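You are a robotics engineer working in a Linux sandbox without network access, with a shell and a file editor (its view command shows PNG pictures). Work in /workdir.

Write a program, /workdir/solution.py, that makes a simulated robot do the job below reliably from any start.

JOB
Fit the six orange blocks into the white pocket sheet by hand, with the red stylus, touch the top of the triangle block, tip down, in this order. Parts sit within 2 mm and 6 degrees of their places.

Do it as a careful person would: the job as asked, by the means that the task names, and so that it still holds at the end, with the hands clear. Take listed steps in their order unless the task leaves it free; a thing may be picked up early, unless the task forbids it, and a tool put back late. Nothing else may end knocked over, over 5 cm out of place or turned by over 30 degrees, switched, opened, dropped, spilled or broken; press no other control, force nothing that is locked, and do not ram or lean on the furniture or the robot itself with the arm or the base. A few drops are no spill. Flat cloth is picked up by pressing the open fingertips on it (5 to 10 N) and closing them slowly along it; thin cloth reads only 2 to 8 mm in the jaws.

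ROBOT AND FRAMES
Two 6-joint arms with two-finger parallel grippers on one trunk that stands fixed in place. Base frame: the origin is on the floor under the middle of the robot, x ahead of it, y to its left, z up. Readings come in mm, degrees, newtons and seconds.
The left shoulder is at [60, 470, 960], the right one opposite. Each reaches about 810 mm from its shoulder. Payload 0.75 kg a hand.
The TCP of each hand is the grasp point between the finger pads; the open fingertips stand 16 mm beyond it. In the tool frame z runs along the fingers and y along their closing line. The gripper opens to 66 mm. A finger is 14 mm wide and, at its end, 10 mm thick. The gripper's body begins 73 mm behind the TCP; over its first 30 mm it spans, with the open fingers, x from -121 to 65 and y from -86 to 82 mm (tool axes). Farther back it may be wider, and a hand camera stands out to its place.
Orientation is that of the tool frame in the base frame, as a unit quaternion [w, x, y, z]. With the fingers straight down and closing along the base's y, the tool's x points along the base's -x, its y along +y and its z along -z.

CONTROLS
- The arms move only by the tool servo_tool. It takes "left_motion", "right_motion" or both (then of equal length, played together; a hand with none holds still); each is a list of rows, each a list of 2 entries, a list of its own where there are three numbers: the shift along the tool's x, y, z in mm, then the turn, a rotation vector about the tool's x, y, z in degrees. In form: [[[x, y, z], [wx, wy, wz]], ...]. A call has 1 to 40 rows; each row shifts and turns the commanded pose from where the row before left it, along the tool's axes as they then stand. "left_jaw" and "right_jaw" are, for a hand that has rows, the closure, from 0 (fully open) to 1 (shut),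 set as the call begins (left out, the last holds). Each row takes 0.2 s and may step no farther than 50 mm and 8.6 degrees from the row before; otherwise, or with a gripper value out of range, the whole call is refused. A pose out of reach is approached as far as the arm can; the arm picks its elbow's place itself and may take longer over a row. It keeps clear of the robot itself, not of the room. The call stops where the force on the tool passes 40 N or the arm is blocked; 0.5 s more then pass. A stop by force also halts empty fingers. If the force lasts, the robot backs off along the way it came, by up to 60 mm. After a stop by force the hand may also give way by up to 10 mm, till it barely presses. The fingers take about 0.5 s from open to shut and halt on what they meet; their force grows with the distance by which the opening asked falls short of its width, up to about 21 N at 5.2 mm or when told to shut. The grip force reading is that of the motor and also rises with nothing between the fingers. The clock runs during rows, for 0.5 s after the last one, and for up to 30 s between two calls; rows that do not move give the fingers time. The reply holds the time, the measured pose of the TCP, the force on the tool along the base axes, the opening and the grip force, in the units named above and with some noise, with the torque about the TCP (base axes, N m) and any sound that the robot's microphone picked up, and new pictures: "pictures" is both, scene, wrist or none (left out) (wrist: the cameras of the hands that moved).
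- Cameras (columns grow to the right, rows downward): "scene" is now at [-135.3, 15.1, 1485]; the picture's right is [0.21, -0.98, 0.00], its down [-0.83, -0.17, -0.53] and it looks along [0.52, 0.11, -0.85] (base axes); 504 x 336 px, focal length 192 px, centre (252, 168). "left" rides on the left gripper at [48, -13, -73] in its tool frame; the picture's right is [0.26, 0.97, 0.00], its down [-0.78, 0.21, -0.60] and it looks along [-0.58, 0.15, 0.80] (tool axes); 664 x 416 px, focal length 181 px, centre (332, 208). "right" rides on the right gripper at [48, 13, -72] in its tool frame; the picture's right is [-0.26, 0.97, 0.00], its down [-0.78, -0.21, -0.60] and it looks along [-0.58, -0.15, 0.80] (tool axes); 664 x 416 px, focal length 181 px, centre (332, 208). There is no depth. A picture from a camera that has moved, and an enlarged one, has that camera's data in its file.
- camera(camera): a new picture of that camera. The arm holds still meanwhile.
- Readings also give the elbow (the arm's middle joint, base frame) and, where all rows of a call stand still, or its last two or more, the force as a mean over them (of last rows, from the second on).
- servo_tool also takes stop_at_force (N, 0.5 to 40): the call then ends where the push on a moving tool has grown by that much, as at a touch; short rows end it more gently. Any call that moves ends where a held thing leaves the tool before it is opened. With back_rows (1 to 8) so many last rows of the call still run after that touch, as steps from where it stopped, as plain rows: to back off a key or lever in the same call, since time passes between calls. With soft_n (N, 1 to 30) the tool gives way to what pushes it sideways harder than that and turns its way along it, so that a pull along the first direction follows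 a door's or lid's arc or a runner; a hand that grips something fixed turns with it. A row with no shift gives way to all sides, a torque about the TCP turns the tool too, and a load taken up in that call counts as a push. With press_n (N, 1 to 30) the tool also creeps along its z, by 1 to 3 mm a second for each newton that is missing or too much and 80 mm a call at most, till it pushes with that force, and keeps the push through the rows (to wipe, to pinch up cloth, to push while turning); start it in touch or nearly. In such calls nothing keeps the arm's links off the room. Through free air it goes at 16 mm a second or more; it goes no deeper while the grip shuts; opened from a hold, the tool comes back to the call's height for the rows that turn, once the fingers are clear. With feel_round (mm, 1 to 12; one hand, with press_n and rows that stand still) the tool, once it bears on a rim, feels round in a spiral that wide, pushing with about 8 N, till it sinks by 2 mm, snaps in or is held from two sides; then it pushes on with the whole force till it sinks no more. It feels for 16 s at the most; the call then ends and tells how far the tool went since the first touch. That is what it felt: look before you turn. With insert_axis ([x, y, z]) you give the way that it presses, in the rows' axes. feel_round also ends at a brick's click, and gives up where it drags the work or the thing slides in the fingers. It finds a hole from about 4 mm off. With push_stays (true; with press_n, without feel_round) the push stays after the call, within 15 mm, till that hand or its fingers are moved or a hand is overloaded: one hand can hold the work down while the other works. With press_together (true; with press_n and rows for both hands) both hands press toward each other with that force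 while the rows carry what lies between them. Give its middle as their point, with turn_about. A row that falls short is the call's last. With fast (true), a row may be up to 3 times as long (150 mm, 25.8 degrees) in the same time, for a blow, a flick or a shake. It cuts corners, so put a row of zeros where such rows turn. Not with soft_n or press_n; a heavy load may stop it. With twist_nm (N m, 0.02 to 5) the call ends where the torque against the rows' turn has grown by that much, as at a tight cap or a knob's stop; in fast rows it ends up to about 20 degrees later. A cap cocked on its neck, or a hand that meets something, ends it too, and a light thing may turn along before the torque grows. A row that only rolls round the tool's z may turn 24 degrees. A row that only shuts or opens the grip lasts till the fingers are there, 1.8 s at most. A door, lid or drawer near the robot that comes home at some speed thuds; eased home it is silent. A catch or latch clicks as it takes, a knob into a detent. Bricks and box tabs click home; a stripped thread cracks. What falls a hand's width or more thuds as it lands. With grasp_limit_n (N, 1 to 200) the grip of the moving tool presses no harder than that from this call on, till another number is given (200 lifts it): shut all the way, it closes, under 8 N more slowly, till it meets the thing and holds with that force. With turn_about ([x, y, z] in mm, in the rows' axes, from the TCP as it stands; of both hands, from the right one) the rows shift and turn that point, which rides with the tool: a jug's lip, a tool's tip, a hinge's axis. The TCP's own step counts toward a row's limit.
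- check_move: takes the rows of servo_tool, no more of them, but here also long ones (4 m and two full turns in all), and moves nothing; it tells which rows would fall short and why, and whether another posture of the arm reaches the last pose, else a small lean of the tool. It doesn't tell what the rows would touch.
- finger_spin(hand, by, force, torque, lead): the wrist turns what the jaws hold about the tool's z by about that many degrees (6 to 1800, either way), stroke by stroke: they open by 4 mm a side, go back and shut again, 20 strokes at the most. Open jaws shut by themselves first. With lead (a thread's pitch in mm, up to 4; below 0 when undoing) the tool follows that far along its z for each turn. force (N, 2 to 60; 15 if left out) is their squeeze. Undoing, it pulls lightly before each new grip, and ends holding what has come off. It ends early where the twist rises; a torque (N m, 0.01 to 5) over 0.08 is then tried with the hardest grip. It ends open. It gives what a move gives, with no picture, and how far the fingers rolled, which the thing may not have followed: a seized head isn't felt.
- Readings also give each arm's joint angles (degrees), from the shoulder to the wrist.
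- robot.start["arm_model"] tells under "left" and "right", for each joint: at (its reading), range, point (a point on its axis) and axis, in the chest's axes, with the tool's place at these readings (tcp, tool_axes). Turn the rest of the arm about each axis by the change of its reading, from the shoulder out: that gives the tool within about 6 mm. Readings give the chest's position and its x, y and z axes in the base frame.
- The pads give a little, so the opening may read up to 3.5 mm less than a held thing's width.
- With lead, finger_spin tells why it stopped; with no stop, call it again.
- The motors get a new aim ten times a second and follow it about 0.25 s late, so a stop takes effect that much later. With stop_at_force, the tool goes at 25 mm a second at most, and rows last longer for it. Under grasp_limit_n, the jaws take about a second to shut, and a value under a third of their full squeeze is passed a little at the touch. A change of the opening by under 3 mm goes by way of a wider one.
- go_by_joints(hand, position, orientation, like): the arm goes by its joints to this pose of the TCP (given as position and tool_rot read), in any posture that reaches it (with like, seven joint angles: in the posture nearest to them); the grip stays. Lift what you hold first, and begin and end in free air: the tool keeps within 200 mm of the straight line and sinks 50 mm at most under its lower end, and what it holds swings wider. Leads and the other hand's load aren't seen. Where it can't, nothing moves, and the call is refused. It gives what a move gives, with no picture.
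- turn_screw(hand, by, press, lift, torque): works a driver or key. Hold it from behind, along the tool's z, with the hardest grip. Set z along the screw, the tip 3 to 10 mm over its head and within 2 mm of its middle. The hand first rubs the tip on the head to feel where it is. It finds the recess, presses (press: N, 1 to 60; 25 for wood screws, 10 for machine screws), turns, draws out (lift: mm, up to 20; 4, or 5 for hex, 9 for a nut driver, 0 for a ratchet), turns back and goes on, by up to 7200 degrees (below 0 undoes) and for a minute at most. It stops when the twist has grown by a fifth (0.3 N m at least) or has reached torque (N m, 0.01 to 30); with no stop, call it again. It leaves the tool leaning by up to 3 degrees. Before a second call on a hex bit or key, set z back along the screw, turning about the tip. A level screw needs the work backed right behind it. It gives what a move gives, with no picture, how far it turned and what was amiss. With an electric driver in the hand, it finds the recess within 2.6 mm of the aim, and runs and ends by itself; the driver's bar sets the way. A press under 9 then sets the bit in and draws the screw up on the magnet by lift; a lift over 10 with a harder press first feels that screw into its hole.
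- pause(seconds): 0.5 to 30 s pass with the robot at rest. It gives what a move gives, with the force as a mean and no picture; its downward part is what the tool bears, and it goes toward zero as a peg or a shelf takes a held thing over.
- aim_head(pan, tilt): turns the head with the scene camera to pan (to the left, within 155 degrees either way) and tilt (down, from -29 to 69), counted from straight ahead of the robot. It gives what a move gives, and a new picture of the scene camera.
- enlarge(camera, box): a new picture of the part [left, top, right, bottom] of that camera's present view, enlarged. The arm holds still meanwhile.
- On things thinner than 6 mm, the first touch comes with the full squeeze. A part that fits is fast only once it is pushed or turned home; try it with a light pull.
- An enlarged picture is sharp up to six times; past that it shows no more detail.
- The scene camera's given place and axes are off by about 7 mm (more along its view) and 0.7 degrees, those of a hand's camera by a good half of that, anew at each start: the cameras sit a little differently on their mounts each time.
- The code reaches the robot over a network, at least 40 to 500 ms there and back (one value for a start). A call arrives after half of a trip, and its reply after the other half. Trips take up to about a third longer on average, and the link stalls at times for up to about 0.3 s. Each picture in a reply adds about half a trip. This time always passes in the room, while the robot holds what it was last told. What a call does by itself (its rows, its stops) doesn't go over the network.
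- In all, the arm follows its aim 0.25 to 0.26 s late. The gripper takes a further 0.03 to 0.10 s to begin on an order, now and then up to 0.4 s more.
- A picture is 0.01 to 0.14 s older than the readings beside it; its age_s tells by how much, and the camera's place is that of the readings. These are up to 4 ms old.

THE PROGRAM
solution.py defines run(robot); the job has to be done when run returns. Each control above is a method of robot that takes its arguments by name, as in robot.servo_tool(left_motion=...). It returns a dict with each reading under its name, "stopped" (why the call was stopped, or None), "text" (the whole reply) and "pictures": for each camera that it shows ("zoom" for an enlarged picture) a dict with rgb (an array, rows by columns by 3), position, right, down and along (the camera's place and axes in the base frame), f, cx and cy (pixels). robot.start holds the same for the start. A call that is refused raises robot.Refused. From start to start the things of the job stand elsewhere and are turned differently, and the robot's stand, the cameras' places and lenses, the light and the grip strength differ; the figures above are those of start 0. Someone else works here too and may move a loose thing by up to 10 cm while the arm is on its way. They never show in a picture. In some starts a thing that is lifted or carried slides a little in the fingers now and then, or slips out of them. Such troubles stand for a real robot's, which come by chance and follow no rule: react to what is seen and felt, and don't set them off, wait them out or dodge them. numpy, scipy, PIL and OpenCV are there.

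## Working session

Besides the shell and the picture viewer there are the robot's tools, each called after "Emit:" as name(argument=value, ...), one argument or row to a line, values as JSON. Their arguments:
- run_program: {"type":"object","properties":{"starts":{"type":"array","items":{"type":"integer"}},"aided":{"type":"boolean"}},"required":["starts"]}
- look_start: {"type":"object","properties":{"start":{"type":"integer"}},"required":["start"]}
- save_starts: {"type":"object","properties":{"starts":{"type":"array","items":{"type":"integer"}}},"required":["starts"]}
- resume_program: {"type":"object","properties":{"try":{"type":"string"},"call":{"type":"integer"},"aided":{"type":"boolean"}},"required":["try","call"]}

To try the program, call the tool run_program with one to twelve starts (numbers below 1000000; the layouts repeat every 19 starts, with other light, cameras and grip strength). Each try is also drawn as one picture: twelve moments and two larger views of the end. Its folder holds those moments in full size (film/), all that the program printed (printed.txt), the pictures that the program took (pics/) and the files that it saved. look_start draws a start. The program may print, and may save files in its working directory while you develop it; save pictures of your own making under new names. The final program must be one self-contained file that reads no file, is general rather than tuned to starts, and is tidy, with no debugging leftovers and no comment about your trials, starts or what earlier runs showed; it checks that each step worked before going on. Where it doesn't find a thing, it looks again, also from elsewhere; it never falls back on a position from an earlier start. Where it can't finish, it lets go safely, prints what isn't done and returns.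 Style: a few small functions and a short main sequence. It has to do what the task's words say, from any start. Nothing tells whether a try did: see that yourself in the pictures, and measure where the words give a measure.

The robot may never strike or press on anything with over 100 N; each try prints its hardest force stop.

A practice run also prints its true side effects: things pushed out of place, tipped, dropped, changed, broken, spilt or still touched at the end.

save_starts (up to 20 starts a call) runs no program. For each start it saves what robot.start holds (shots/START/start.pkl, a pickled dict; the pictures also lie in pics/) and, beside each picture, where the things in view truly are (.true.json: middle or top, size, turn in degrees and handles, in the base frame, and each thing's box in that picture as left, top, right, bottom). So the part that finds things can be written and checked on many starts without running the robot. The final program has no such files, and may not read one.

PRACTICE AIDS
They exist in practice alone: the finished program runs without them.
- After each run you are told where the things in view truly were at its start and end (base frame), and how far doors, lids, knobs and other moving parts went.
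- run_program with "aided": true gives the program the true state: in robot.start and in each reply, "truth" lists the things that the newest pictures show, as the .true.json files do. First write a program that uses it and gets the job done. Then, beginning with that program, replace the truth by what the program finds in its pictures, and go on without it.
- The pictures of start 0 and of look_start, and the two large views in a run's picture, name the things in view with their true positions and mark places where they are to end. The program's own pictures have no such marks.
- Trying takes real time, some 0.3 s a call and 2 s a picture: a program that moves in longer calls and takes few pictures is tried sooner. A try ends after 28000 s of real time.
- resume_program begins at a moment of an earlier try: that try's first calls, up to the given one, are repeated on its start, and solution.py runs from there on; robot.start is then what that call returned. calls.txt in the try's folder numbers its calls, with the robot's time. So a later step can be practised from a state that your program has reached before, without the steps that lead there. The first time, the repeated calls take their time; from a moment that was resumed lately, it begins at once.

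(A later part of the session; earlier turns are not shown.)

```bash
cd /workdir; cat dev/p1_geometry.py dev/p2_vision.py
```

```text
"""Fit six blocks into the pocket sheet, then touch the triangle block with the stylus.

Lengths are in mm and angles in radians. A pose is a 4 x 4 matrix. Things are found by
fitting their outlines to the pictures; the sheet also serves to calibrate each arm.
"""
import itertools
from collections import namedtuple

import cv2
import numpy as np
from numpy.linalg import inv, norm
from scipy.ndimage import gaussian_filter1d, map_coordinates
from scipy.spatial.transform import Rotation

DEG = np.pi / 180


class Trouble(Exception):
    """A step did not work."""


# ---------------------------------------------------------------- geometry

def frame(shift=(0, 0, 0), turn=(0, 0, 0)):
    pose = np.eye(4)
    pose[:3, :3] = cv2.Rodrigues(np.array(turn, float))[0]
    pose[:3, 3] = shift
    return pose


def flat(x, y, z, yaw=0.0):
    return frame((x, y, z), (0, 0, yaw))


def about_y(angle):
    return frame(turn=(0, angle, 0))


def step(six):
    return frame(six[:3], six[3:])


def twist(pose):
    return np.r_[pose[:3, 3], Rotation.from_matrix(pose[:3, :3]).as_rotvec()]


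def carry(pose, points):
    return np.asarray(points, float) @ pose[:3, :3].T + pose[:3, 3]


def raised(pose, height):
    return flat(0, 0, height) @ pose


def heading(pose):
    return np.arctan2(pose[1, 0], pose[0, 0])


def lean(pose):
    return np.arccos(min(1.0, pose[2, 2]))


def upright(pose):
    return pose is not None and lean(pose) < 10 * DEG


def levelled(pose):
    return flat(*pose[:3, 3], heading(pose))


def spread(x, y, z, roll, pitch, yaw):
    """Covariance of a pose, from its deviations in mm and degrees."""
    return np.diag(np.square([x, y, z, roll * DEG, pitch * DEG, yaw * DEG]))


def arc(radius, count, first=0.0, last=None):
    angles = np.linspace(first, last or first + 2 * np.pi, count, endpoint=bool(last))
    return radius * np.c_[np.cos(angles), np.sin(angles)]


def rectangle(width, depth):
    return np.array([[-1, -1], [1, -1], [1, 1], [-1, 1]]) * [width / 2, depth / 2]


def ball(centre, radius):
    return centre + radius * np.vstack([np.eye(3), -np.eye(3)])


def lattice(xs, ys, zs, pitch=14):
    axes = [np.linspace(a, b, int(np.ceil((b - a) / pitch)) + 1) for a, b in (xs, ys, zs)]
    return np.stack(np.meshgrid(*axes), -1).reshape(-1, 3)


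def at_height(outline, z):
    return np.c_[outline, np.full(len(outline), float(z))]


def normals(outline):
    sides = np.roll(outline, -1, 0) - outline
    return sides[:, ::-1] * [1, -1] / norm(sides, axis=1)[:, None]


def grown(outline, by):
    after = normals(outline)
    before = np.roll(after, 1, 0)
    return outline + by * (after + before) / (1 + (after * before).sum(1))[:, None]


def outside(outline, points):
    """How far points lie outside a convex outline (below 0 inside)."""
    out = normals(outline)
    return (points[:, :2] @ out.T - (outline * out).sum(1)).max(1)


def joined(parts):
    return tuple(np.vstack(part) for part in zip(*parts))


def along(starts, ends, pitch):
    """Evenly spaced points on segments, with the segments' directions."""
    lengths = norm(ends - starts, axis=1)
    counts = np.round(lengths / pitch).astype(int)
    index = np.repeat(np.arange(len(counts)), counts)
    share = (np.arange(len(index)) - (np.cumsum(counts) - counts)[index] + 0.5) / counts[index]
    sides = (ends - starts)[index]
    return starts[index] + share[:, None] * sides, sides / lengths[index, None]


def around(ring, pitch):
    return along(ring, np.roll(ring, -1, 0), pitch)


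# ---------------------------------------------------------------- the things

# A block: its outline, its pocket in the sheet, its symmetry, and the lines (in degrees) to
# grip it along: those that meet a flat side, and the less firm ones from corner to corner.
Shape = namedtuple("Shape", "outline pocket folds firm_grips corner_grips")
SHAPES = {
    "square": Shape(rectangle(34, 34), flat(-70, -36, 0, -33 * DEG), 4, (0, 90), ()),
    "diamond": Shape(arc(1, 4) * [25, 15.5], flat(-70, 36, 0, 52 * DEG), 2, (58.2, 121.8), (0,)),
    "trapezoid": Shape(np.array([[-22, -12.5], [22, -12.5], [12, 12.5], [-12, 12.5]]),
                       flat(0, -36, 0, 28 * DEG), 1, (21.8, 90, 158.2), ()),
    "semicircle": Shape(arc(22, 17, 0, np.pi) - [0, 9.5], flat(70, 36, 0, -38 * DEG), 1, (90,), (11, 169)),
    "pentagon": Shape(arc(21, 5, np.pi / 2), flat(70, -36, 0, 92 * DEG), 5, (18, 54, 90, 126, 162), ()),
    "triangle": Shape(arc(23.5, 3, np.pi / 2), flat(0, 36, 0, 24 * DEG), 3, (30, 90, 150), ()),
}
BLOCK_HEIGHT, BEVEL = 18.0, 0.6
SHEET, SHEET_WHITE, SHEET_HEIGHT = rectangle(220, 210), rectangle(211.8, 201.8), 12.0
MARKERS = [rectangle(25.8, 25.8) + corner for corner in rectangle(176, 168)]
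POCKET_DEPTH, POCKET_PLAY, CHAMFER = 6.0, 0.5, 1.05
TRAY, TRAY_FLOOR, TRAY_RIM = rectangle(200, 150), 4.0, 9.0
TRAY_SIDES = [rectangle(200, 8) + [0, 71 * side] for side in (-1, 1)]
TRAY_SIDES += [rectangle(8, 150) + [96 * side, 0] for side in (-1, 1)]
# The stylus and its stand both have their origin at the stylus's tip.
STYLUS_WIDTH, STYLUS_LENGTH = 12.5, 100.0
STAND_RADIUS, STAND_FLOOR, TUBE_RADIUS, BORE_RADIUS, TUBE_HEIGHT = 24.0, 8.0, 12.1, 7.5, 37.0
# The stylus as it lies, in a level frame on the ground below its middle.
LYING = frame((-STYLUS_LENGTH / 2, 0, STYLUS_WIDTH / 2), (0, np.pi / 2, 0))
# The case behind the sheet, the knobs on it and the gear beside it: outline and height.
KEEP_OUT = [(rectangle(700, 500) + [-20, 407], 95), (rectangle(700, 400) + [-20, 420], 125),
            (rectangle(700, 400) + [670, 370], 40)]
# The plate that the arms stand on: outline and top, in the base frame.
ROBOT_PLATE, ROBOT_PLATE_TOP = rectangle(358, 1400), 833.0
USUAL_TABLE_HEIGHT = 750.0
FINGER_TIP = np.array([3.5, 0.0, 16.0])


def block_corners(name, sunk=0.0):
    """Corners of the part of a block that stands above the given height."""
    outline = SHAPES[name].outline
    inner = grown(outline, -BEVEL)
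    return np.vstack([at_height(inner, sunk), at_height(outline, sunk + BEVEL),
                      at_height(outline, BLOCK_HEIGHT - BEVEL), at_height(inner, BLOCK_HEIGHT)])


def rings(*radii_and_heights):
    return np.vstack([at_height(arc(radius, 24), z) for radius, z in radii_and_heights])


def stylus_corners(standing=False):
    """Corners of the red part of the stylus; in the stand, of the part that shows."""
    radius = STYLUS_WIDTH / 2
    lower = [(radius, TUBE_HEIGHT - 2)] if standing else [(3.2, 6.5), (radius, 17)]
    return rings(*lower, (radius, STYLUS_LENGTH - 1), (radius - 1, STYLUS_LENGTH))


def finger_corners(gap, side):
    """Corners of a wedge-shaped finger, in the tool frame."""
    corners = [(-1.5, 0, 16), (8.5, 0, 16), (-1.5, 2.2, 16), (8.5, 2.2, 16), (-22, 5, -39), (30, 5, -39),
               (-22, 27, -39), (20, 27, -39), (-16, 5, -69), (20, 5, -69), (-16, 30, -69), (16, 30, -69)]
    return np.add(corners, [0, gap / 2, 0]) * [1, side, 1]


# ---------------------------------------------------------------- vision
# A model maps a thing's pose in the camera to points on its edges and the edges' directions.
# Edges run counter-clockwise round what is darker (or, for coloured things, round the colour).

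def solid(corners, pitch=2.0):
    def model(seen):
        points = carry(seen, corners)
        hull = cv2.convexHull(np.float32(points[:, :2] / points[:, 2:] * 1000),
                              clockwise=True, returnPoints=False).ravel()
        return around(corners[hull], pitch)
    return model


def sheet_model(seen, pitch=2.5):
    """The markers, the frame, and the near rims of the pockets, which hide their walls."""
    eye = inv(seen)[:3, 3]
    parts = [around(at_height(outline, 0), pitch) for outline in MARKERS + [SHEET_WHITE[::-1]]]
    for shape in SHAPES.values():
        wall = carry(shape.pocket, at_height(grown(shape.outline, POCKET_PLAY), 0))
        points, ways = around(wall, 1.6 * pitch)
        out = np.cross(ways, [0, 0, 1])
        slope = ((eye - points) * out).sum(1) / eye[2]
        points = points + CHAMFER * np.where(slope[:, None] > 1, out, [0, 0, -1])
        parts.append((points[slope > 0], ways[slope > 0]))
    return joined(parts)


def sheet_sketch(seen):
    """All dark outlines of the sheet, for a rough search."""
    pockets = [carry(shape.pocket, at_height(shape.outline, 0)) for shape in SHAPES.values()]
    parts = [around(ring, 3) for ring in pockets + [at_height(m, 0) for m in MARKERS]]
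    parts.append(around(at_height(SHEET_WHITE[::-1], 0), 8))
    return joined(parts)


def tray_model(seen):
    return solid(np.vstack([at_height(TRAY, 0), at_height(TRAY, TRAY_RIM)]), 5)(seen)


def stand_model(seen):
    """The foot and the tube. They are shiny, so either side of an edge may be the darker."""
    foot, ways = solid(rings((STAND_RADIUS, -STAND_FLOOR), (STAND_RADIUS, -0.5)), 4)(seen)
    sight = (inv(seen)[:3, 3] - foot)[:, :2]
    passed = foot[:, :2] + sight * (-(foot[:, :2] * sight).sum(1) / (sight ** 2).sum(1)).clip(0)[:, None]
    shown = norm(passed, axis=1) > TUBE_RADIUS + 1.5
    tube, sides = solid(rings((TUBE_RADIUS, 0), (TUBE_RADIUS, TUBE_HEIGHT)), 3)(seen)
    steep = abs(sides[:, 2]) > 0.5
    return joined([(foot[shown], ways[shown]), (tube[steep], sides[steep]),
                   around(rings((TUBE_RADIUS, TUBE_HEIGHT - 0.3)), 2),
                   around(rings((BORE_RADIUS, TUBE_HEIGHT)), 2)])


def fingers_model(gap):
    """The outlines of the two fingertips, in a frame between the tips."""
    starts = np.array([[-15.8, 3, -30], [-5, 0, 0], [5, 2.2, 0]]) + [0, gap / 2, 0]
    ends = np.array([[-5, 0, 0], [5, 0, 0], [10, 13, -25]]) + [0, gap / 2, 0]
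    mirror = [1, -1, 1]
    edges = along(np.vstack([ends, starts * mirror]), np.vstack([starts, ends * mirror]), 1.2)
    return lambda seen: edges


def matte(colour, brightest):
    """From 0 to -100: how fully each pixel is covered by a coloured thing, lit or in shade."""
    core = cv2.dilate(np.float32(colour > 0.26 * (brightest + 25)), np.ones((3, 3)))
    core = cv2.erode(core, np.ones((7, 7)))
    total, weight = (cv2.GaussianBlur(image, (0, 0), 1.5) for image in (colour.clip(0) * core, core))
    return -100 * np.maximum(core, (colour * (weight + 0.002) / (total + 0.2)).clip(0, 1))


class View:
    """A picture, as three maps: lightness, and the absence of orange and of red."""

    def __init__(self, picture):
        rgb = picture["rgb"].astype(np.float32)
        grey = rgb.mean(2)
        pale = (np.ptp(rgb, axis=2) < 0.3 * grey) & (grey > 60) & (rgb.max(2) < 250)
        white = np.median(rgb[pale], 0) if pale.sum() > 500 else np.ones(3, np.float32)
        red, green, blue = np.moveaxis(rgb * white.mean() / white, 2, 0)
        self.light = 130 * np.log(grey + 60)
        self.orange = matte(np.minimum(red - blue, 5 * np.minimum(green - blue, red - green)), red)
        self.red = matte(red - green - 2 * (green - blue).clip(0), red)
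        self.hidden = np.zeros(grey.shape, np.uint8)
        self.size = np.array(grey.shape[::-1])
        self.lens = np.array([[picture["f"], 0, picture["cx"] - 0.5],
                              [0, picture["f"], picture["cy"] - 0.5], [0, 0, 1]])
        axes = np.c_[picture["right"], picture["down"], picture["along"]]
        self.pose = frame(picture["position"], Rotation.from_matrix(axes).as_rotvec())

    def pixels(self, seen, points):
        rays = carry(seen, points) @ self.lens.T
        return rays[:, :2] / np.maximum(rays[:, 2:], 1.0)

    def pixel_span(self, seen, length):
        return length * self.lens[0, 0] / norm(seen[:3, 3])

    def on_plane(self, pixels, height):
        rays = np.c_[pixels, np.ones(len(pixels))] @ inv(self.lens).T @ self.pose[:3, :3].T
        eye = self.pose[:3, 3]
        return eye + rays * (height - eye[2]) / np.minimum(rays[:, 2:], -1e-3)

    def hide(self, pose, corners, margin=0.01):
        """Mask what a convex solid in the room covers, and a margin (an angle) round it."""
        hull = cv2.convexHull(np.int32(self.pixels(inv(self.pose) @ pose, corners).clip(-9000, 9000)))
        cv2.fillConvexPoly(self.hidden, hull, 1)
        cv2.polylines(self.hidden, [hull], True, 1, int(2 * margin * self.lens[0, 0] + 1))

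    def hide_colour(self, image):
        self.hidden |= cv2.dilate(np.uint8(image < -25), np.ones((7, 7)))

    def shows(self, pixels):
        inside = ((pixels > 3) & (pixels < self.size - 4)).all(1)
        column, row = np.round(pixels).clip(0, self.size - 1).astype(int).T
        return inside & (self.hidden[row, column] == 0)


def scan(view, image, model, guesses, span, cell):
    """Slide each guess about in its own plane; give (contrast, pose) of each, the best first."""
    results = []
    for seen in guesses:
        points, ways = model(seen)
        eye = inv(seen)[:3, 3]
        out = np.cross(points - eye, ways)
        out *= 1.3 * cell / norm(out, axis=1)[:, None]
        probes = np.vstack([points + out, points - out])
        probes = (eye + (probes - eye) * eye[2] / (eye[2] - probes[:, 2:]))[:, :2] / cell
        low = np.floor(probes.min(0))
        column, row = np.round(probes - low).astype(int).T
        kernel = np.zeros((row.max() + 1, column.max() + 1), np.float32)
        np.add.at(kernel, (row, column), np.repeat([1, -1], len(points)) / len(points))
        cells = int(span / cell)
        grid = np.array([[cell, 0, (low[0] - cells) * cell], [0, cell, (low[1] - cells) * cell], [0, 0, 1]])
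        plan = cv2.warpPerspective(image, view.lens @ seen[:3, [0, 1, 3]] @ grid,
                                   (kernel.shape[1] + 2 * cells, kernel.shape[0] + 2 * cells),
                                   flags=cv2.INTER_LINEAR | cv2.WARP_INVERSE_MAP)
        _, score, _, best = cv2.minMaxLoc(cv2.matchTemplate(plan, kernel, cv2.TM_CCORR))
        results.append((score, seen @ flat(*(np.array(best) - cells) * cell, 0)))
    return sorted(results, key=lambda result: -result[0])


def relief(view, width):
    """Lightness relative to the surroundings, between -1 and 1, and 0 where hidden."""
    clear = np.float32(view.hidden == 0)
    near = cv2.GaussianBlur(view.light * clear, (0, 0), width)
    near /= cv2.GaussianBlur(clear, (0, 0), width) + 1e-3
    return np.tanh((view.light - near) / 25) * clear


def shown_edges(view, model, seen):
    """The model's points that the view shows, their pixels, outward directions, and pixels to the mm."""
    points, ways = model(seen)
    pixels = view.pixels(seen, points)
    across = (view.pixels(seen, points + 0.01 * ways) - pixels)[:, ::-1] * [-100, 100]
    scale, keep = norm(across, axis=1) + 1e-9, view.shows(pixels)
    return points[keep], pixels[keep], (across / scale[:, None])[keep], scale[keep]


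def nearest_edges(image, pixels, across, reach, signed=True):
    """The offset of the image's steepest rise (unsigned: or fall) on each line; whether it is an edge."""
    offsets = np.arange(-reach - 2, reach + 2.01, 0.5)
    lines = pixels[:, None] + offsets[:, None] * across[:, None]
    values = map_coordinates(image, [lines[..., 1], lines[..., 0]], order=1, mode="nearest")
    rise = 2 * gaussian_filter1d(values, 1.8, axis=1, order=1, mode="nearest")
    rise = rise if signed else 2 * abs(rise)
    peak = rise[:, 4:-4].argmax(1) + 4
    before, top, after = (rise[np.arange(len(peak)), peak + k] for k in (-1, 0, 1))
    offset = offsets[peak] + 0.25 * (before - after) / np.minimum(before - 2 * top + after, -1e-6)
    return offset, (top >= before) & (top >= after) & (top > 6)


# A fit: the share of the model's edges that were met, its pose in the camera, and the covariance.
Fit = namedtuple("Fit", "share seen cov")


def best_of(fits):
    return max(fits, key=lambda result: result.share)


def fit(view, image, model, expected, cov, start=None, reach=5.0, signed=True):
    """Move a pose, expected with the given covariance, till the model meets the image's edges."""
    seen = expected if start is None else start
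    prior = inv(cov)
    for radius in np.geomspace(max(reach, 2.0), 2.0, 5):
        points, pixels, across, scale = shown_edges(view, model, seen)
        if len(points) < 15:
            return Fit(0.0, expected, cov)
        offset, found = nearest_edges(image, pixels, across, radius, signed)
        goal, weight = (pixels * across).sum(1) + offset, np.minimum(scale / 1.5, 1)
        for _ in range(3):
            miss = (view.pixels(seen, points) * across).sum(1) - goal
            x, y, z = carry(seen, points).T
            pull = np.c_[across, -(across[:, 0] * x + across[:, 1] * y) / z] @ seen[:3, :3]
            pull *= view.lens[0, 0] / z[:, None]
            slopes = np.c_[pull, np.cross(points, pull)]
            weighted = slopes.T * found * weight / (1 + (3 * miss / radius) ** 2) ** 2
            information = weighted @ slopes + prior
            change = weighted @ miss + prior @ twist(inv(expected) @ seen)
            seen = seen @ step(-np.linalg.solve(information, change))
    return Fit(np.average(found & (abs(miss) < 0.9), weights=weight), seen, inv(information))


def fit_solid(view, image, corners, starts, reaches):
    """The best fit of a coloured solid. It keeps its lean, unless another fits clearly better."""
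    model = solid(corners)
    steady, tilted = (best_of(fit(view, image, model, start, spread(4, 4, 2, tilt, tilt, 8), reach=reach)
                              for start in starts for reach in reaches) for tilt in (0.3, 6))
    return tilted if tilted.share > steady.share + 0.1 else steady


def blobs(view, image, height):
    """Middles and radii of the coloured patches, on a plane at the given height."""
    count, labels = cv2.connectedComponents(np.uint8(image < -35))
    for label in range(1, count):
        pixels = np.argwhere(labels == label)[:, ::-1]
        if len(pixels) >= 6:
            points = view.on_plane(pixels, height)
            middle = (points.min(0) + points.max(0)) / 2
            yield middle, norm(points - middle, axis=1).max()


def match(view, image, corners, guesses, span):
    """The best fit of a coloured solid near the guessed poses: its share and its pose in the room."""
    seen = [inv(view.pose) @ guess for guess in guesses]
    starts = [start for _, start in scan(view, image, solid(corners), seen, span, 1.2)[:3]]
    best = fit_solid(view, image, corners, starts, [view.pixel_span(seen[0], 3)])
    return best.share, view.pose @ best.seen


def search(view, image, model, pose, span, signed=True):
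    """Like match, for a round thing that may be seen from the side."""
    shifts = lattice((-span, span), (-span, span), (0, 0), 4)
    starts = [inv(view.pose) @ frame(shift) @ pose for shift in shifts]
    tilt = 0.5 if upright(pose) else 4
    best = best_of(fit(view, image, model, start, spread(4, 4, 2, tilt, tilt, 0.01),
                       reach=view.pixel_span(start, 2), signed=signed) for start in starts)
    return best.share, view.pose @ best.seen


def enlarged(robot, camera, pose, points):
    """A picture enlarged round the given points, for a camera with this pose."""
    whole = robot.start["pictures"][camera]
    size = np.array(whole["rgb"].shape[1::-1])
    seen = carry(inv(pose), points)
    pixels = seen[:, :2] / np.maximum(seen[:, 2:], 5) * whole["f"] + [whole["cx"], whole["cy"]]
    low, high = pixels.min(0).clip(0, size), pixels.max(0).clip(0, size)
    half = size / 2 * np.clip(((high - low) / size).max(), 1 / 6, 1)
    centre = np.clip((low + high) / 2, half, size - half)
    box = np.round(np.r_[centre - half, centre + half]).astype(int).tolist()
    return robot.enlarge(camera=camera, box=box)["pictures"]["zoom"]
```

```bash
cd /workdir; cat dev/p3_arm.py dev/p4_survey.py
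```

```text
# ---------------------------------------------------------------- the arms
# Joints: shoulder turn, upper arm's lean, elbow's bend, forearm roll, wrist bend, wrist roll.

UPPER_ARM, FOREARM, HAND = 305.9, 300.0, 199.7
LOWEST_JOINTS = np.array([-120, -60, 17, -120, 10, -165]) * DEG
HIGHEST_JOINTS = np.array([120, 80, 160, 120, 104, 165]) * DEG
FULL_GAP = 66.0
# Deviations of the errors in an arm's readings: joints, shoulder, and the camera's mount.
ERRORS_AT_FIRST = np.r_[np.array([2, 1.5, 1.5, 4, 3, 4]) * DEG, [12] * 3, [4] * 3, [0.4 * DEG] * 3]
ERRORS_PER_MOVE = np.r_[[0.2 * DEG] * 6, [1.2] * 3, [0] * 6]


def tool_pose(joints):
    """The tool's pose from the shoulder."""
    turn, upper, elbow, roll, bend, spin = joints
    return (flat(0, 0, 0, turn) @ about_y(upper) @ frame((0, 0, UPPER_ARM), (0, elbow, 0))
            @ flat(0, 0, FOREARM, roll) @ about_y(bend) @ flat(0, 0, HAND, spin))


def joints_for(poses):
    """The joints for poses from the shoulder; out of reach, the nearest with a bent elbow."""
    x, y, z = (poses[..., :3, 3] - HAND * poses[..., :3, 2]).T
    cosine = (x * x + y * y + z * z - UPPER_ARM ** 2 - FOREARM ** 2) / (2 * UPPER_ARM * FOREARM)
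    turn, elbow = np.arctan2(y, x), np.arccos(np.clip(cosine, -1, np.cos(12 * DEG)))
    upper = (np.arctan2(np.hypot(x, y), z)
             - np.arctan2(FOREARM * np.sin(elbow), UPPER_ARM + FOREARM * np.cos(elbow)))
    forearm = Rotation.from_euler("ZY", np.transpose([turn, upper + elbow]))
    rest = (forearm.inv().as_matrix() @ poses[..., :3, :3]).T
    return np.transpose([turn, upper, elbow, np.arctan2(rest[2, 1], rest[2, 0]),
                         np.arccos(rest[2, 2].clip(-1, 1)), np.arctan2(rest[1, 2], -rest[0, 2])])


def between(first, last, share):
    """Joints on the straight way between two postures; the wrist roll keeps inside its range."""
    start, end = tool_pose(first), tool_pose(last)
    axis = start[:3, 2] + share * (end[:3, 2] - start[:3, 2])
    pose = frame(start[:3, 3] + share * (end[:3, 3] - start[:3, 3]))
    pose[:3, 2] = axis / norm(axis)
    return np.r_[joints_for(pose)[:5], first[5] + share * (last[5] - first[5])]


def route(first, last, pace):
    """Joints for the rows between two postures, each row at most so many mm and 6 degrees."""
    poses = [tool_pose(between(first, last, share)) for share in np.linspace(0, 1, 11)]
    steps = np.array([twist(inv(a) @ b) for a, b in zip(poses, poses[1:])])
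    count = 10 * max(norm(steps[:, :3], axis=1).max() / pace, norm(steps[:, 3:], axis=1).max() / (6 * DEG))
    return [between(first, last, share) for share in np.linspace(0, 1, int(count) + 2)[1:]]


def lead(joints, sense):
    """How far the motors must aim beyond these joints, turning in the given senses (-1 to 1)."""
    reach = UPPER_ARM * np.sin(joints[1]) + FOREARM * np.sin(joints[1] + joints[2])
    sag = np.array([0, 0.33 - 0.0034 * reach, -0.42, 0, 0, 0])
    friction = np.array([0.25, 0.0017 * reach, 0.5, 0.17, 0.17, 0.27])
    return (sag + friction * sense) * DEG


def rows_between(first, last):
    """Rows of servo_tool from one aim to another, split where one would be too long."""
    six = twist(inv(tool_pose(first)) @ tool_pose(last))
    if norm(six[:3]) < 45 and norm(six[3:]) < 8 * DEG:
        return [[six[:3].tolist(), (six[3:] / DEG).tolist()]]
    return rows_between(first, (first + last) / 2) + rows_between((first + last) / 2, last)


def pointing(tilt):
    """A tool that points down, tilted toward +x; its camera is on the -x side."""
    return about_y(np.pi - tilt)


class Arm:
    """An arm with its camera. The errors of its readings are tracked by a Kalman filter."""

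    def __init__(self, robot, side):
        self.robot, self.side = robot, side
        start = robot.start
        self.shoulder = np.add(start["chest position"], start["arm_model"][side]["point"][1])
        self.errors = np.zeros(15)
        self.cov = np.diag(ERRORS_AT_FIRST ** 2)
        self.note(start)
        self.mount = inv(frame(self.shoulder) @ tool_pose(self.joints)) @ View(start["pictures"][side]).pose
        self.wanted = self.aim = self.sense = self.bias = self.origin = None
        self.hold(None)

    def note(self, reply):
        turn = Rotation.from_quat(np.roll(reply[self.side + "_tool_rot"], -1)).as_rotvec()
        self.joints = joints_for(frame(reply[self.side + "_position"] - self.shoulder, turn))
        self.gap, self.angles = reply[self.side + "_finger_gap"], list(reply[self.side + "_joint angles"])

    def tool(self, joints=None, errors=None):
        joints = self.joints if joints is None else joints
        errors = self.errors if errors is None else errors
        return frame(self.shoulder + errors[6:9]) @ tool_pose(joints + errors[:6])

    def eye(self, errors=None):
        """The camera's pose in the tool frame."""
        return self.mount @ step((self.errors if errors is None else errors)[9:])

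    def hold(self, pose, corners=None):
        """Note the pose in the tool frame of what the fingers hold, or that they hold nothing."""
        self.in_view = None if pose is None else inv(self.eye()) @ pose
        self.load = np.zeros((0, 3)) if pose is None else carry(pose, corners)

    def held(self):
        return self.eye() @ self.in_view

    def posture(self, poses):
        return joints_for(frame(-self.shoulder - self.errors[6:9]) @ poses) - self.errors[:6]

    def reaches(self, poses, slack=0.0):
        joints = self.posture(poses)
        return ((joints > LOWEST_JOINTS - slack) & (joints < HIGHEST_JOINTS + slack)).all(-1)

    def anchor(self):
        """Make the commanded pose known: the rows that follow only say how it changes."""
        pose = frame(self.shoulder) @ tool_pose(self.joints + lead(self.joints, 0))
        self.wanted, self.aim = self.joints, self.joints + lead(self.joints, 0)
        self.sense, self.bias = np.zeros(6), np.zeros(6)
        self.note(self.robot.go_by_joints(
            hand=self.side, position=pose[:3, 3].tolist(), like=self.angles,
            orientation=np.roll(Rotation.from_matrix(pose[:3, :3]).as_quat(), 1).tolist()))

    def follow(self, way, **options):
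        """Lead the joints through a series of postures, making up for their sag and friction."""
        rows, before = [], self.joints
        for joints in way:
            self.sense = (self.sense + (joints - self.wanted) / (0.02 * DEG)).clip(-1, 1)
            aim = joints + lead(joints, self.sense) + self.bias
            rows += rows_between(self.aim, aim)
            self.wanted, self.aim = joints, aim
        for first in range(0, len(rows), 40):
            reply = self.robot.servo_tool(**{self.side + "_motion": rows[first:first + 40]}, **options)
            self.note(reply)
            if reply["stopped"]:
                break
        moved = min(1.0, abs(self.joints - before).max() / (20 * DEG))
        self.bias *= 1 - moved
        self.cov += (0.05 + moved) * np.diag(ERRORS_PER_MOVE ** 2)
        if reply["stopped"] or abs(self.wanted - self.joints).max() > 5 * DEG:
            log("LAG", (self.wanted - self.joints) / DEG, self.joints / DEG)  #D
            self.anchor()
            raise Trouble(f"the {self.side} arm fell short: {reply['stopped'] or 'out of reach'}")

    def move(self, goal, pace=30.0):
        """Go straight to a pose, by so many mm a row."""
        self.follow(route(self.wanted, self.posture(goal), pace))

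    def approach(self, goal):
        """Come down to a pose with each joint turning as it will on the way further down.
        Friction then holds the joints back alike each time, so the rest can be learnt."""
        above, there = self.posture(raised(goal, 5)), self.posture(goal)
        back = above - 0.4 * DEG * np.where(there < above - 0.02 * DEG, -1, 1)
        way = [*route(self.wanted, (back + above) / 2, 20), back, above, *route(above, there, 2.5)]
        self.follow([*way, there, there])
        self.bias = (self.bias + 0.7 * (there - self.joints)).clip(-1.5 * DEG, 1.5 * DEG)

    def miss(self, goal):
        """How far the fingertips are from their place: sideways (with the turn), and in height."""
        tips = FINGER_TIP + at_height(rectangle(30, 30), 0)
        off = carry(self.tool(), tips) - carry(goal, tips)
        return norm(off[:, :2], axis=1).max(), abs(off[:, 2].mean())

    def settle(self, goal, within):
        """Approach a pose a few times, till the fingertips rest within so many mm of their place."""
        if not self.reaches(goal, 2 * DEG):
            raise Trouble(f"the {self.side} arm does not reach there")
        for extra in (0, 0, 0.2, 0.4, 0.6):
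            self.approach(goal)
            sideways, height = self.miss(goal)
            log("   settle %.2f %.2f" % (sideways, height), (self.posture(goal) - self.joints) / DEG)  #D
            if sideways < within + extra and height < within + extra + 0.5:
                return
        if max(sideways, height) > within + 5:
            self.anchor()
            raise Trouble(f"the {self.side} arm does not get to its place")

    def sink(self, goal):
        """Go slowly to a pose just below, and come to rest."""
        there = self.posture(goal)
        self.follow([*route(self.wanted, there, 3.5), there, there])

    def grip(self, gap):
        self.sense[:3] *= 0.4
        self.follow([self.wanted] * 4, **{self.side + "_jaw": float(np.clip(1 - gap / FULL_GAP, 0, 1))})

    def look(self, points=None):
        """A picture from the hand, enlarged round the given points, with the fingers masked."""
        if points is None:
            picture = self.robot.camera(camera=self.side)["pictures"][self.side]
        else:
            picture = enlarged(self.robot, self.side, self.tool() @ self.eye(), points)
        view = View(picture)
        self.joints = joints_for(frame(-self.shoulder) @ view.pose @ inv(self.mount))
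        view.pose = self.tool() @ self.eye()
        for side in (-1, 1):
            view.hide(self.tool(), finger_corners(self.gap, side), 1 * DEG)
        return view

    def calibrate(self, view, model, seen_with, starts, enough):
        """Fit a thing whose pose in the camera depends on the errors, and learn them from it."""
        expected = seen_with(self.errors)
        slopes = np.transpose([twist(inv(expected) @ seen_with(self.errors + 1e-4 * unit)) * 1e4
                               for unit in np.eye(15)])
        cov = slopes @ self.cov @ slopes.T + spread(0.02, 0.02, 0.02, 0.01, 0.01, 0.01)
        fits = [fit(view, view.light, model, expected, cov, start, 7) for start in starts]
        result = best_of(fits)
        before = self.tool()  #D
        if result.share >= enough:
            gain = self.cov @ slopes.T @ inv(cov)
            self.errors += gain @ twist(inv(expected) @ result.seen)
            self.cov -= gain @ (cov - result.cov) @ gain.T
        log("  calib %s share %.2f" % (self.side, result.share), np.array([r.share for r in fits]), self.tool()[:3, 3] - before[:3, 3], twist(self.tool() @ inv(before))[3:] / DEG)  #D
        draw(view, model, result.seen, "cal")  #D
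        return result.share >= enough


# ---------------------------------------------------------------- the room

def close_views(camera, spots):
    """Pair each spot with an enlarged picture that shows it."""
    views = []
    for middle, radius in spots:
        points = ball(middle, radius + 12)
        shown = [view for view in views if view.shows(view.pixels(inv(view.pose), points)).all()]
        if not shown:
            nearby = [ball(other, size + 15) for other, size in spots if norm(other - middle) < 150]
            views.append(camera.look(np.vstack(nearby)))
        yield (shown or views[-1:])[0], middle, radius


class Room:
    """Where things are, as the head camera sees them, and how far the job has got."""

    def __init__(self, robot, arms):
        self.robot, self.arms = robot, arms
        self.sheet = self.case = self.tray = self.stand = self.stylus = None
        self.head, self.mount = np.eye(4), np.eye(4)
        self.loose, self.seated, self.strays = {}, set(), []
        self.touched, self.attempts = False, []

    @property
    def table(self):
        return self.sheet[2, 3] - SHEET_HEIGHT

    def support(self, point):
        """The height of what a thing would lie on at this point."""
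        for pose, outline, height in ((self.sheet, SHEET, SHEET_HEIGHT), (self.tray, TRAY, TRAY_FLOOR)):
            if pose is not None and outside(outline, carry(inv(pose), [point]))[0] < 0:
                return self.table + height
        return self.table

    def pocket(self, name):
        """The pose of a block that sits in its pocket."""
        return raised(self.sheet @ SHAPES[name].pocket, -POCKET_DEPTH)

    def blocks(self):
        return {**self.loose, **{name: self.pocket(name) for name in self.seated}}

    def missing(self):
        return [name for name in SHAPES if name not in self.blocks()]

    def vacant(self, point):
        return all(norm((point - pose[:3, 3])[:2]) > 18 for pose in self.blocks().values())

    def all_seen(self):
        return not self.missing() and self.stylus is not None

    def undone(self):
        """The steps of the job that are left."""
        steps = [f"fit the {name} block" for name in SHAPES if name not in self.seated]
        steps += [] if self.touched else ["touch the triangle block"]
        return steps + ([] if upright(self.stylus) else ["put the stylus into its stand"])

    def within_reach(self, point):
        """Whether this point is near an arm, on the open part of the table."""
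        return (point[0] > 100 and min(norm((point - arm.shoulder)[:2]) for arm in self.arms) < 800
                and all(outside(outline, carry(inv(self.case), [point]))[0] > -5 for outline, _ in KEEP_OUT))

    def overview(self, pan, tilt):
        view = View(self.robot.aim_head(pan=pan, tilt=tilt)["pictures"]["scene"])
        self.head, view.pose = view.pose, view.pose @ self.mount
        return view

    def look(self, points):
        """A picture from the head, enlarged round the given points."""
        view = View(enlarged(self.robot, "scene", self.head @ self.mount, points))
        view.pose = view.pose @ self.mount
        return view

    def sheet_guesses(self, whole):
        if self.sheet is not None:
            yield self.sheet
        height = USUAL_TABLE_HEIGHT + SHEET_HEIGHT if self.sheet is None else self.sheet[2, 3]
        guesses = [inv(whole.pose) @ flat(420, 0, height, yaw * DEG) for yaw in range(0, 360, 6)]
        for _, seen in scan(whole, relief(whole, 4), sheet_sketch, guesses, 450, 3.5)[:4]:
            yield whole.pose @ seen

    def sheet_views(self):
        """A whole and an enlarged picture that show the sheet, and its pose in the camera."""
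        for pan, tilt in ((0, 55), (20, 50), (-20, 60)):
            whole = self.overview(pan, tilt)
            for guess in self.sheet_guesses(whole):
                view = self.look(carry(guess, at_height(grown(SHEET, 25), 0)))
                view.hide_colour(view.orange)
                guesses = [inv(view.pose) @ guess @ flat(0, 0, 0, yaw * DEG) for yaw in range(-4, 5, 2)]
                start = scan(view, relief(view, 12), sheet_sketch, guesses, 20, 1.5)[0][1]
                cov = spread(30, 30, 30, 3, 3, 5) if self.sheet is None else spread(9, 9, 0.01, 0.01, 0.01, 5)
                result = fit(view, view.light, sheet_model, start, cov, reach=6)
                log("sheet share %.2f" % result.share)  #D
                view.hidden[:] = 0
                if result.share > 0.6:
                    return whole, view, result.seen
        raise Trouble("the pocket sheet is not in view")

    def find_sheet(self):
        """Find the sheet and the blocks in it. That it lies level corrects the camera's axes."""
        whole, view, seen = self.sheet_views()
        if self.sheet is None:
            error = np.cross((view.pose @ seen)[:3, 2], [0, 0, 1])
            self.mount = frame(turn=view.pose[:3, :3].T @ error)
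            view.pose, whole.pose = view.pose @ self.mount, whole.pose @ self.mount
            self.case = levelled(view.pose @ seen)
        self.sheet = levelled(view.pose @ seen)
        self.seated = {name for name in SHAPES if self.sits(view, name)}
        return whole

    def sits(self, view, name):
        """Whether this block has the outline that it has when it sits flat in its pocket."""
        seen = inv(view.pose) @ self.pocket(name)
        model = solid(block_corners(name, POCKET_DEPTH - CHAMFER - POCKET_PLAY))
        _, pixels, across, _ = shown_edges(view, model, seen)
        scale = view.lens[0, 0] / seen[2, 3]
        offset, found = nearest_edges(view.orange, pixels, across, np.ceil(4 * scale))
        if found.sum() < max(15, 0.65 * len(found)):
            return False
        dent, bulge = np.percentile(offset[found] / scale, [10, 96])
        log("  sits? %s found %.2f dent %.2f bulge %.2f" % (name, found.mean(), dent, bulge))  #D
        return dent > -1.8 and bulge < 1.3

    def find_tray(self, whole):
        guesses = [inv(whole.pose) @ flat(420, 0, self.table, yaw * DEG) for yaw in range(0, 180, 4)]
        contrast, seen = scan(whole, relief(whole, 4), tray_model, guesses, 400, 3.5)[0]
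        result = fit(whole, whole.light, tray_model, seen, spread(9, 9, 0.01, 0.01, 0.01, 5), reach=2)
        self.tray = whole.pose @ result.seen if contrast > 0.95 else None
        log("  tray %.2f" % contrast, (whole.pose @ result.seen)[:3, 3])  #D

    def hide_blocks(self, view):
        for name, pose in self.blocks().items():
            view.hide(pose, block_corners(name), 5 / norm((pose - view.pose)[:3, 3]))

    def unknown_orange(self, view):
        """Middles and radii of the orange patches in reach that may be missing blocks."""
        self.hide_blocks(view)
        patches = blobs(view, cv2.blur(view.orange * (view.hidden == 0), (3, 3)), self.table + 12)
        return [(middle, radius) for middle, radius in patches
                if self.missing() and 8 < radius < 130 and self.within_reach(middle) and self.vacant(middle)]

    def match_block(self, view, middle, radius, name):
        self.hide_blocks(view)
        guesses = [flat(*middle[:2], self.support(middle), yaw * DEG)
                   for yaw in range(0, 360 // SHAPES[name].folds, 8)]
        return match(view, view.orange, block_corners(name), guesses, max(8, radius - 12))

    def find_blocks(self, camera, whole):
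        """Look for the missing blocks; a second round tells apart those that lie close together."""
        for _ in range(2):
            matches = [(*self.match_block(*spot, name), name)
                       for spot in close_views(camera, self.unknown_orange(whole)) for name in self.missing()]
            for share, pose, name in sorted(matches, key=lambda found: -found[0]):
                if share > 0.55 and name in self.missing() and self.vacant(pose[:3, 3]):
                    self.loose[name] = levelled(pose)
                    log("  %s %.2f" % (name, share), pose[:3, 3], "yaw %.1f lean %.1f" % (heading(pose) / DEG, lean(pose) / DEG), "next", max([m[0] for m in matches if m[2] != name and norm((m[1] - pose)[:2, 3]) < 18], default=0).__round__(2))  #D

    def match_lying(self, view, middle, radius):
        """The share and pose of a stylus that lies on this line of sight, either way round."""
        low = view.on_plane(view.pixels(inv(view.pose), [middle]), self.table + 10)[0]
        guesses = [flat(*low[:2], self.support(low), yaw * DEG) for yaw in range(0, 360, 6)]
        _, base = match(view, view.red, carry(LYING, stylus_corners()), guesses, radius)
        ground, found = Ground(self, tallest=35), []
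        for pose in (base @ LYING, base @ flat(0, 0, 0, np.pi) @ LYING):
            for span in (8, 4):
                share, pose = search(view, view.red, solid(stylus_corners()), ground.resting(pose), span)
            log("  lying %.2f" % share, pose[:3, 3], pose[:3, 2])  #D
            found.append((share, ground.resting(pose)))
        return max(found, key=lambda result: result[0])

    def find_stylus(self, camera, whole):
        """Look for the stylus where its stand was seen, and at all that is red."""
        spots = [] if self.stand is None else [(raised(self.stand, 67)[:3, 3], 45)]
        spots += [(middle, max(radius, 45)) for middle, radius in blobs(whole, whole.red, self.table + 75)
                  if self.within_reach(middle) and radius > 12]
        best = 0.45
        for view, middle, radius in close_views(camera, spots):
            guess = flat(*middle[:2], self.table + STAND_FLOOR)
            found = [match(view, view.red, stylus_corners(True), [guess], radius)]
            if found[0][0] < 0.85 and self.stand is not None:
                found.append(self.match_lying(view, middle, radius))
            share, pose = max(found, key=lambda result: result[0])
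            log("  stylus %.2f" % share, pose[:3, 3], pose[:3, 2])  #D
            draw(view, solid(stylus_corners(upright(pose))), inv(view.pose) @ pose, "sty")  #D
            if share > best and self.within_reach(carry(pose, [0, 0, STYLUS_LENGTH / 2])):
                best, self.stylus = share, pose
            if best > 0.7 and upright(self.stylus):
                break
        if upright(self.stylus):
            self.stand = self.stylus = levelled(self.stylus)

    def find_things(self, camera, whole):
        self.find_blocks(camera, whole)
        if self.stylus is None:
            self.find_stylus(camera, whole)

    def survey(self):
        """Find everything anew with the head camera."""
        whole = self.find_sheet()
        self.touched &= len(self.seated) == len(SHAPES)
        self.loose, self.stylus = {}, None
        self.find_tray(whole)
        self.find_things(self, whole)
        self.strays = self.unknown_orange(whole)
        if self.strays: log("  strays", self.strays)  #D
        log("survey: sheet", self.sheet[:3, 3], "%.2f" % (heading(self.sheet) / DEG), "seated", sorted(self.seated), "loose", sorted(self.loose))  #D
```

```bash
cd /workdir; cat dev/p5_plan.py
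```

```text
# ---------------------------------------------------------------- planning

# The gripper's rail, camera, bracket and wrist, as points in the tool frame.
BODY = np.vstack([lattice((-40, 45), (-88, 88), (-100, -73)),
                  lattice((37, 65), (-27, 27), (-86, -60)),
                  lattice((-121, -51), (-26, 26), (-115, -73)),
                  lattice((-35, 35), (-35, 35), (-200, -115), 24)])
MARGINS = (0.5, 2, 3.5, 5, 8, 16)
GRIP_HEIGHT = POCKET_DEPTH + 3
# How high a block that is not made out may stand, since it may be on its side.
STRAY_HEIGHT = 50
# A hand that is tilted farther than this from the vertical does not see the sheet under it.
BLIND_TILT = 72 * DEG
# Tilt and roll of the hand in degrees, and how much higher than usual it grips.
EASY_LEANS = [(tilt, 0, 0) for tilt in range(-8, 33, 8)]
BOLD_LEANS = list(itertools.product(range(-16, 49, 8), (0, -12, 12), (0, 2.5)))
# The stages of planning: the leans, whether by a relay, and the cost that is low enough to stop at.
STAGES = [(EASY_LEANS, False, 6), (EASY_LEANS, True, 16), (BOLD_LEANS, False, 16), (BOLD_LEANS, True, np.inf)]

# A grasp: the tool's pose in the thing's frame, the thing's width in the jaws, and a cost.
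Grasp = namedtuple("Grasp", "arm pose width cost")
# A transfer: take the thing with this grasp and opening, and bring it to this pose.
# If it is relayed, the thing only waits there for another grasp.
Transfer = namedtuple("Transfer", "cost name grasp opening target relayed")
# An attempt that was made at a thing: with which arm, and the tool's pose at the grasp.
Attempt = namedtuple("Attempt", "name arm tool")


def finger_points(gap):
    backs = np.array([0, 4, 8, 13, 19, 26, 34, 44, 55, 70, 85])
    return np.array([(x, side * (gap / 2 + y), 16 - back) for back in backs for side in (-1, 1)
                     for x in np.linspace(-3.5 - 0.36 * min(back, 55), 10.5 + 0.42 * min(back, 55), 4)
                     for y in (0, 4 + 0.43 * min(back, 55))])


def obstacles(room, without):
    """Everything to keep clear of: its pose, its outline and its height above the table."""
    things = [(np.eye(4), ROBOT_PLATE, ROBOT_PLATE_TOP - min(room.table, USUAL_TABLE_HEIGHT)),
              (room.sheet, SHEET, SHEET_HEIGHT), *((room.case, *part) for part in KEEP_OUT)]
    things += [(frame(middle), arc(radius + 3, 12), STRAY_HEIGHT)
               for middle, radius in room.strays if room.vacant(middle)]
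    if room.tray is not None:
        things += [(room.tray, TRAY, TRAY_FLOOR)] + [(room.tray, side, TRAY_RIM) for side in TRAY_SIDES]
    if room.stand is not None:
        things.append((room.stand, arc(STAND_RADIUS + 1, 12), STAND_FLOOR))
        things.append((room.stand, arc(TUBE_RADIUS + 1, 12), STAND_FLOOR + TUBE_HEIGHT))
        if without != "stylus":
            things.append((room.stand, arc(BORE_RADIUS + 2, 12), STAND_FLOOR + STYLUS_LENGTH))
    return things + [(pose, SHAPES[name].outline, pose[2, 3] + BLOCK_HEIGHT - room.table)
                     for name, pose in room.blocks().items() if name != without]


class Ground:
    """Height maps of the obstacles, one for each margin by which they are widened."""

    def __init__(self, room, without=None, tallest=255):
        self.origin, self.attempts = np.array([0, -700, room.table]), room.attempts
        self.lift = 55 if without == "stylus" else 25
        self.maps = {margin: np.zeros((1400, 1000), np.uint8) for margin in MARGINS}
        things = [thing for thing in obstacles(room, without) if thing[2] <= tallest]
        for pose, outline, height in sorted(things, key=lambda thing: thing[2]):
            for margin, heights in self.maps.items():
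                corners = carry(pose, at_height(grown(outline, margin), 0)) - self.origin
                cv2.fillConvexPoly(heights, np.int32(corners[:, :2].round()), round(height))

    def headroom(self, poses, points, margin):
        """For each pose, the least height of these points above what is under them."""
        x, y, z = np.moveaxis(poses[:, :3, :3] @ points.T + (poses[:, :3, 3] - self.origin)[..., None], 1, 0)
        return (z - self.maps[margin][np.int32(y + 0.5).clip(0, 1399), np.int32(x + 0.5).clip(0, 999)]).min(1)

    def resting(self, stylus):
        """The pose of a stylus that lies at about this one, as low as the ground lets it."""
        x, y, _ = stylus[:3, 2]
        base = flat(*carry(stylus, [0, 0, STYLUS_LENGTH / 2]), np.arctan2(y, x))
        poses = np.array([base @ about_y(slope * DEG) @ LYING for slope in range(-20, 21)])
        heights = self.headroom(poses, lattice((0, 0), (0, 0), (0, STYLUS_LENGTH), 2), 0.5)
        return raised(poses[heights.argmax()], STYLUS_WIDTH / 2 - heights.max())

    def repeats(self, grasp, pose):
        """A cost for grasps like those tried at the same place before, so that others get their turn."""
        gaps = [twist(inv(tool) @ pose @ grasp.pose) for _, arm, tool in self.attempts if arm is grasp.arm]
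        return 3 * sum(norm(gap[:3]) < 10 and norm(gap[3:]) < 12 * DEG for gap in gaps)

    def costs(self, grasp, poses, spare):
        """How awkward a grasp is on a thing at these poses; infinite out of reach or in a clash."""
        tools, arm = np.reshape(poses, (-1, 4, 4)) @ grasp.pose, grasp.arm
        costs = np.full(len(tools), np.inf)
        fine = arm.reaches(tools) & arm.reaches(raised(tools, self.lift))
        if fine.any():
            tools, fingers = tools[fine], finger_points(grasp.width + spare)
            clashes = np.array([self.headroom(tools, fingers, margin) < 0.7 for margin in MARGINS[:4]])
            _, _, elbow, _, bend, spin = arm.posture(tools).T / DEG
            awkward = ((35 - elbow).clip(0) / 8) ** 2 + ((28 - bend).clip(0) / 8) ** 2 + abs(spin) / 200
            blocked = clashes[0] | (self.headroom(tools, BODY, 8) < 8)
            costs[fine] = np.where(blocked, np.inf, grasp.cost + awkward + 1.5 * clashes.sum(0))
        return costs


def block_grasps(name, arms, leans):
    """Grasps along each grip line, with the hand tilted about that line and rolled across it."""
    shape, grasps = SHAPES[name], []
    lines = [(angle, 0) for angle in shape.firm_grips] + [(angle, 6) for angle in shape.corner_grips]
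    for (angle, cost), flip in itertools.product(lines, (-90, 90)):
        turn = flat(0, 0, 0, (angle + flip) * DEG)
        x, y, _ = carry(inv(turn), at_height(shape.outline, 0)).T
        contacts = x[y > y.max() - 0.1], x[y < y.min() + 0.1]
        middle = (max(map(min, contacts)) + min(map(max, contacts))) / 2
        for arm, (tilt, roll, higher) in itertools.product(arms, leans):
            height = GRIP_HEIGHT + higher + 7 * abs(np.sin(tilt * DEG))
            tips = frame((middle, (y.max() + y.min()) / 2, height), (roll * DEG, 0, 0))
            pose = turn @ tips @ pointing(tilt * DEG) @ frame(-FINGER_TIP)
            grasps.append(Grasp(arm, pose, np.ptp(y), cost + higher + (tilt / 16) ** 2 + abs(roll) / 2))
    return grasps


def stylus_holds(standing):
    """Tilt to the stylus's axis, height along it, how far the fingertips pass the axis, and a cost."""
    if standing:
        return [(tilt, height, 8, ((tilt - 36) / 24) ** 2)
                for tilt in range(24, 77, 4) for height in range(48, 85, 12)]
    return [(tilt, height, min(4, (low - 7 * abs(np.cos(tilt * DEG))) / np.sin(tilt * DEG)),
             ((tilt - 72) / 24) ** 2 + 5.2 - low)
            for tilt in range(54, 127, 8) for height in range(24, 85, 12) for low in (5.2, 2.7)]


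def stylus_grasps(room, ground):
    """Each hold twice: from the side that is easiest now, and from above as the stylus lies."""
    spins, grasps = turned(np.eye(4), 60), []
    for arm, (tilt, height, depth, cost) in itertools.product(room.arms, stylus_holds(upright(room.stylus))):
        pose = frame((0, 0, height)) @ pointing(tilt * DEG) @ frame([0, 0, depth] - FINGER_TIP)
        grasp = Grasp(arm, pose, STYLUS_WIDTH, cost + abs(height - 64) / 30)
        spin = spins[ground.costs(grasp, room.stylus @ spins, 7).argmin()]
        grasps += [grasp, grasp._replace(pose=spin @ pose)]
    return grasps


def taking(ground, grasp, pose):
    """The cost of taking a thing with this grasp, and the opening to do it with."""
    cost, spare = min((ground.costs(grasp, pose, 14)[0], 14), (ground.costs(grasp, pose, 7)[0] + 2, 7))
    return cost + ground.repeats(grasp, pose), grasp.width + spare


def easiest(ground, grasp, poses, extra=0):
    """The least cost of setting a thing down at one of these poses, and that pose."""
    costs = ground.costs(grasp, poses, 10) + extra
    return costs.min(), poses[costs.argmin()]


def finishing(room, ground, name, grasp):
    """The cost of doing with a held thing what the job asks, and the pose to bring it to."""
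    if name != "stylus":
        return easiest(ground, grasp, turned(room.pocket(name), SHAPES[name].folds))
    tops, slants = turned(raised(room.pocket("triangle"), BLOCK_HEIGHT), 60), np.array([0, 12, -12])
    tops = np.vstack([tops @ frame(turn=slant * DEG * grasp.pose[:3, 1]) for slant in slants])
    blind = (tops @ grasp.pose)[:, 2, 2] > -np.cos(BLIND_TILT)
    cost, target = easiest(ground, grasp, tops, np.where(blind, np.inf, np.repeat(abs(slants) / 2, 60)))
    return cost + easiest(ground, grasp, turned(room.stand, 60))[0], target


def turned(pose, count):
    return np.array([pose @ flat(0, 0, 0, 2 * np.pi * k / count) for k in range(count)])


def free_spots(room, ground, name):
    """Poses on the tray and on the sheet's margins where a thing can wait."""
    spots = [room.sheet @ flat(x, y, 0) for x in (-35, 35) for y in (-78, 78)]
    if room.tray is not None:
        spots += [room.tray @ frame(point) for point in lattice((-64, 64), (-39, 39), (TRAY_FLOOR,) * 2, 40)]
    spots = np.vstack([turned(spot, 18) for spot in spots])
    outline = rectangle(STYLUS_LENGTH, 40) if name == "stylus" else SHAPES[name].outline
    spots = spots[ground.headroom(spots, around(at_height(outline, 0), 4)[0], 8) > -2]
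    return spots @ LYING if name == "stylus" else spots


def cheapest(options):
    return min((option for option in options if option and option.cost < np.inf),
               key=lambda option: option.cost, default=None)


def onward_costs(room, ground, name, grasps, spots):
    """For each spot, the cost of letting a thing wait there and finishing with a second grasp."""
    finals = np.array([finishing(room, ground, name, grasp)[0] for grasp in grasps])
    costs = np.min([final + ground.costs(grasp, spots, 14)
                    for final, grasp in zip(finals, grasps) if final <= finals.min() + 4], axis=0)
    earlier = sum(attempt.name == name for attempt in room.attempts)
    return costs + norm((spots - room.sheet)[:, :2, 3], axis=1) / 500 + 4 * (1 + earlier)


def transfers(room, name, leans, relayed):
    """Ways to finish with a thing, or to bring it to a spot from where a second grasp can do that."""
    ground, pose = Ground(room, name), room.loose.get(name, room.stylus)
    grasps = stylus_grasps(room, ground) if name == "stylus" else block_grasps(name, room.arms, leans)
    if relayed:
        spots = free_spots(room, ground, name)
        if not len(spots):
            return
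        onward = onward_costs(room, ground, name, grasps, spots)
    for grasp in grasps:
        cost, opening = taking(ground, grasp, pose)
        if cost < np.inf:
            rest, target = (easiest(ground, grasp, spots, onward) if relayed
                            else finishing(room, ground, name, grasp))
            yield Transfer(cost + rest, name, grasp, opening, target, relayed)


def plan(room):
    """The easiest next transfer; relays and bold grasps are weighed only while nothing is easy."""
    names, stages, best = list(room.loose), STAGES, None
    if len(room.seated) == len(SHAPES) and room.stylus is not None:
        names, stages = ["stylus"], STAGES[:1 if upright(room.stylus) else 2]
    for leans, relayed, enough in stages:
        options = [option for name in names for option in transfers(room, name, leans, relayed)]
        best = cheapest(options + [best])
        if best and best.cost < enough:
            break
    if best is None:
        raise Trouble("nothing that is left can be seen and reached")
    return best
```

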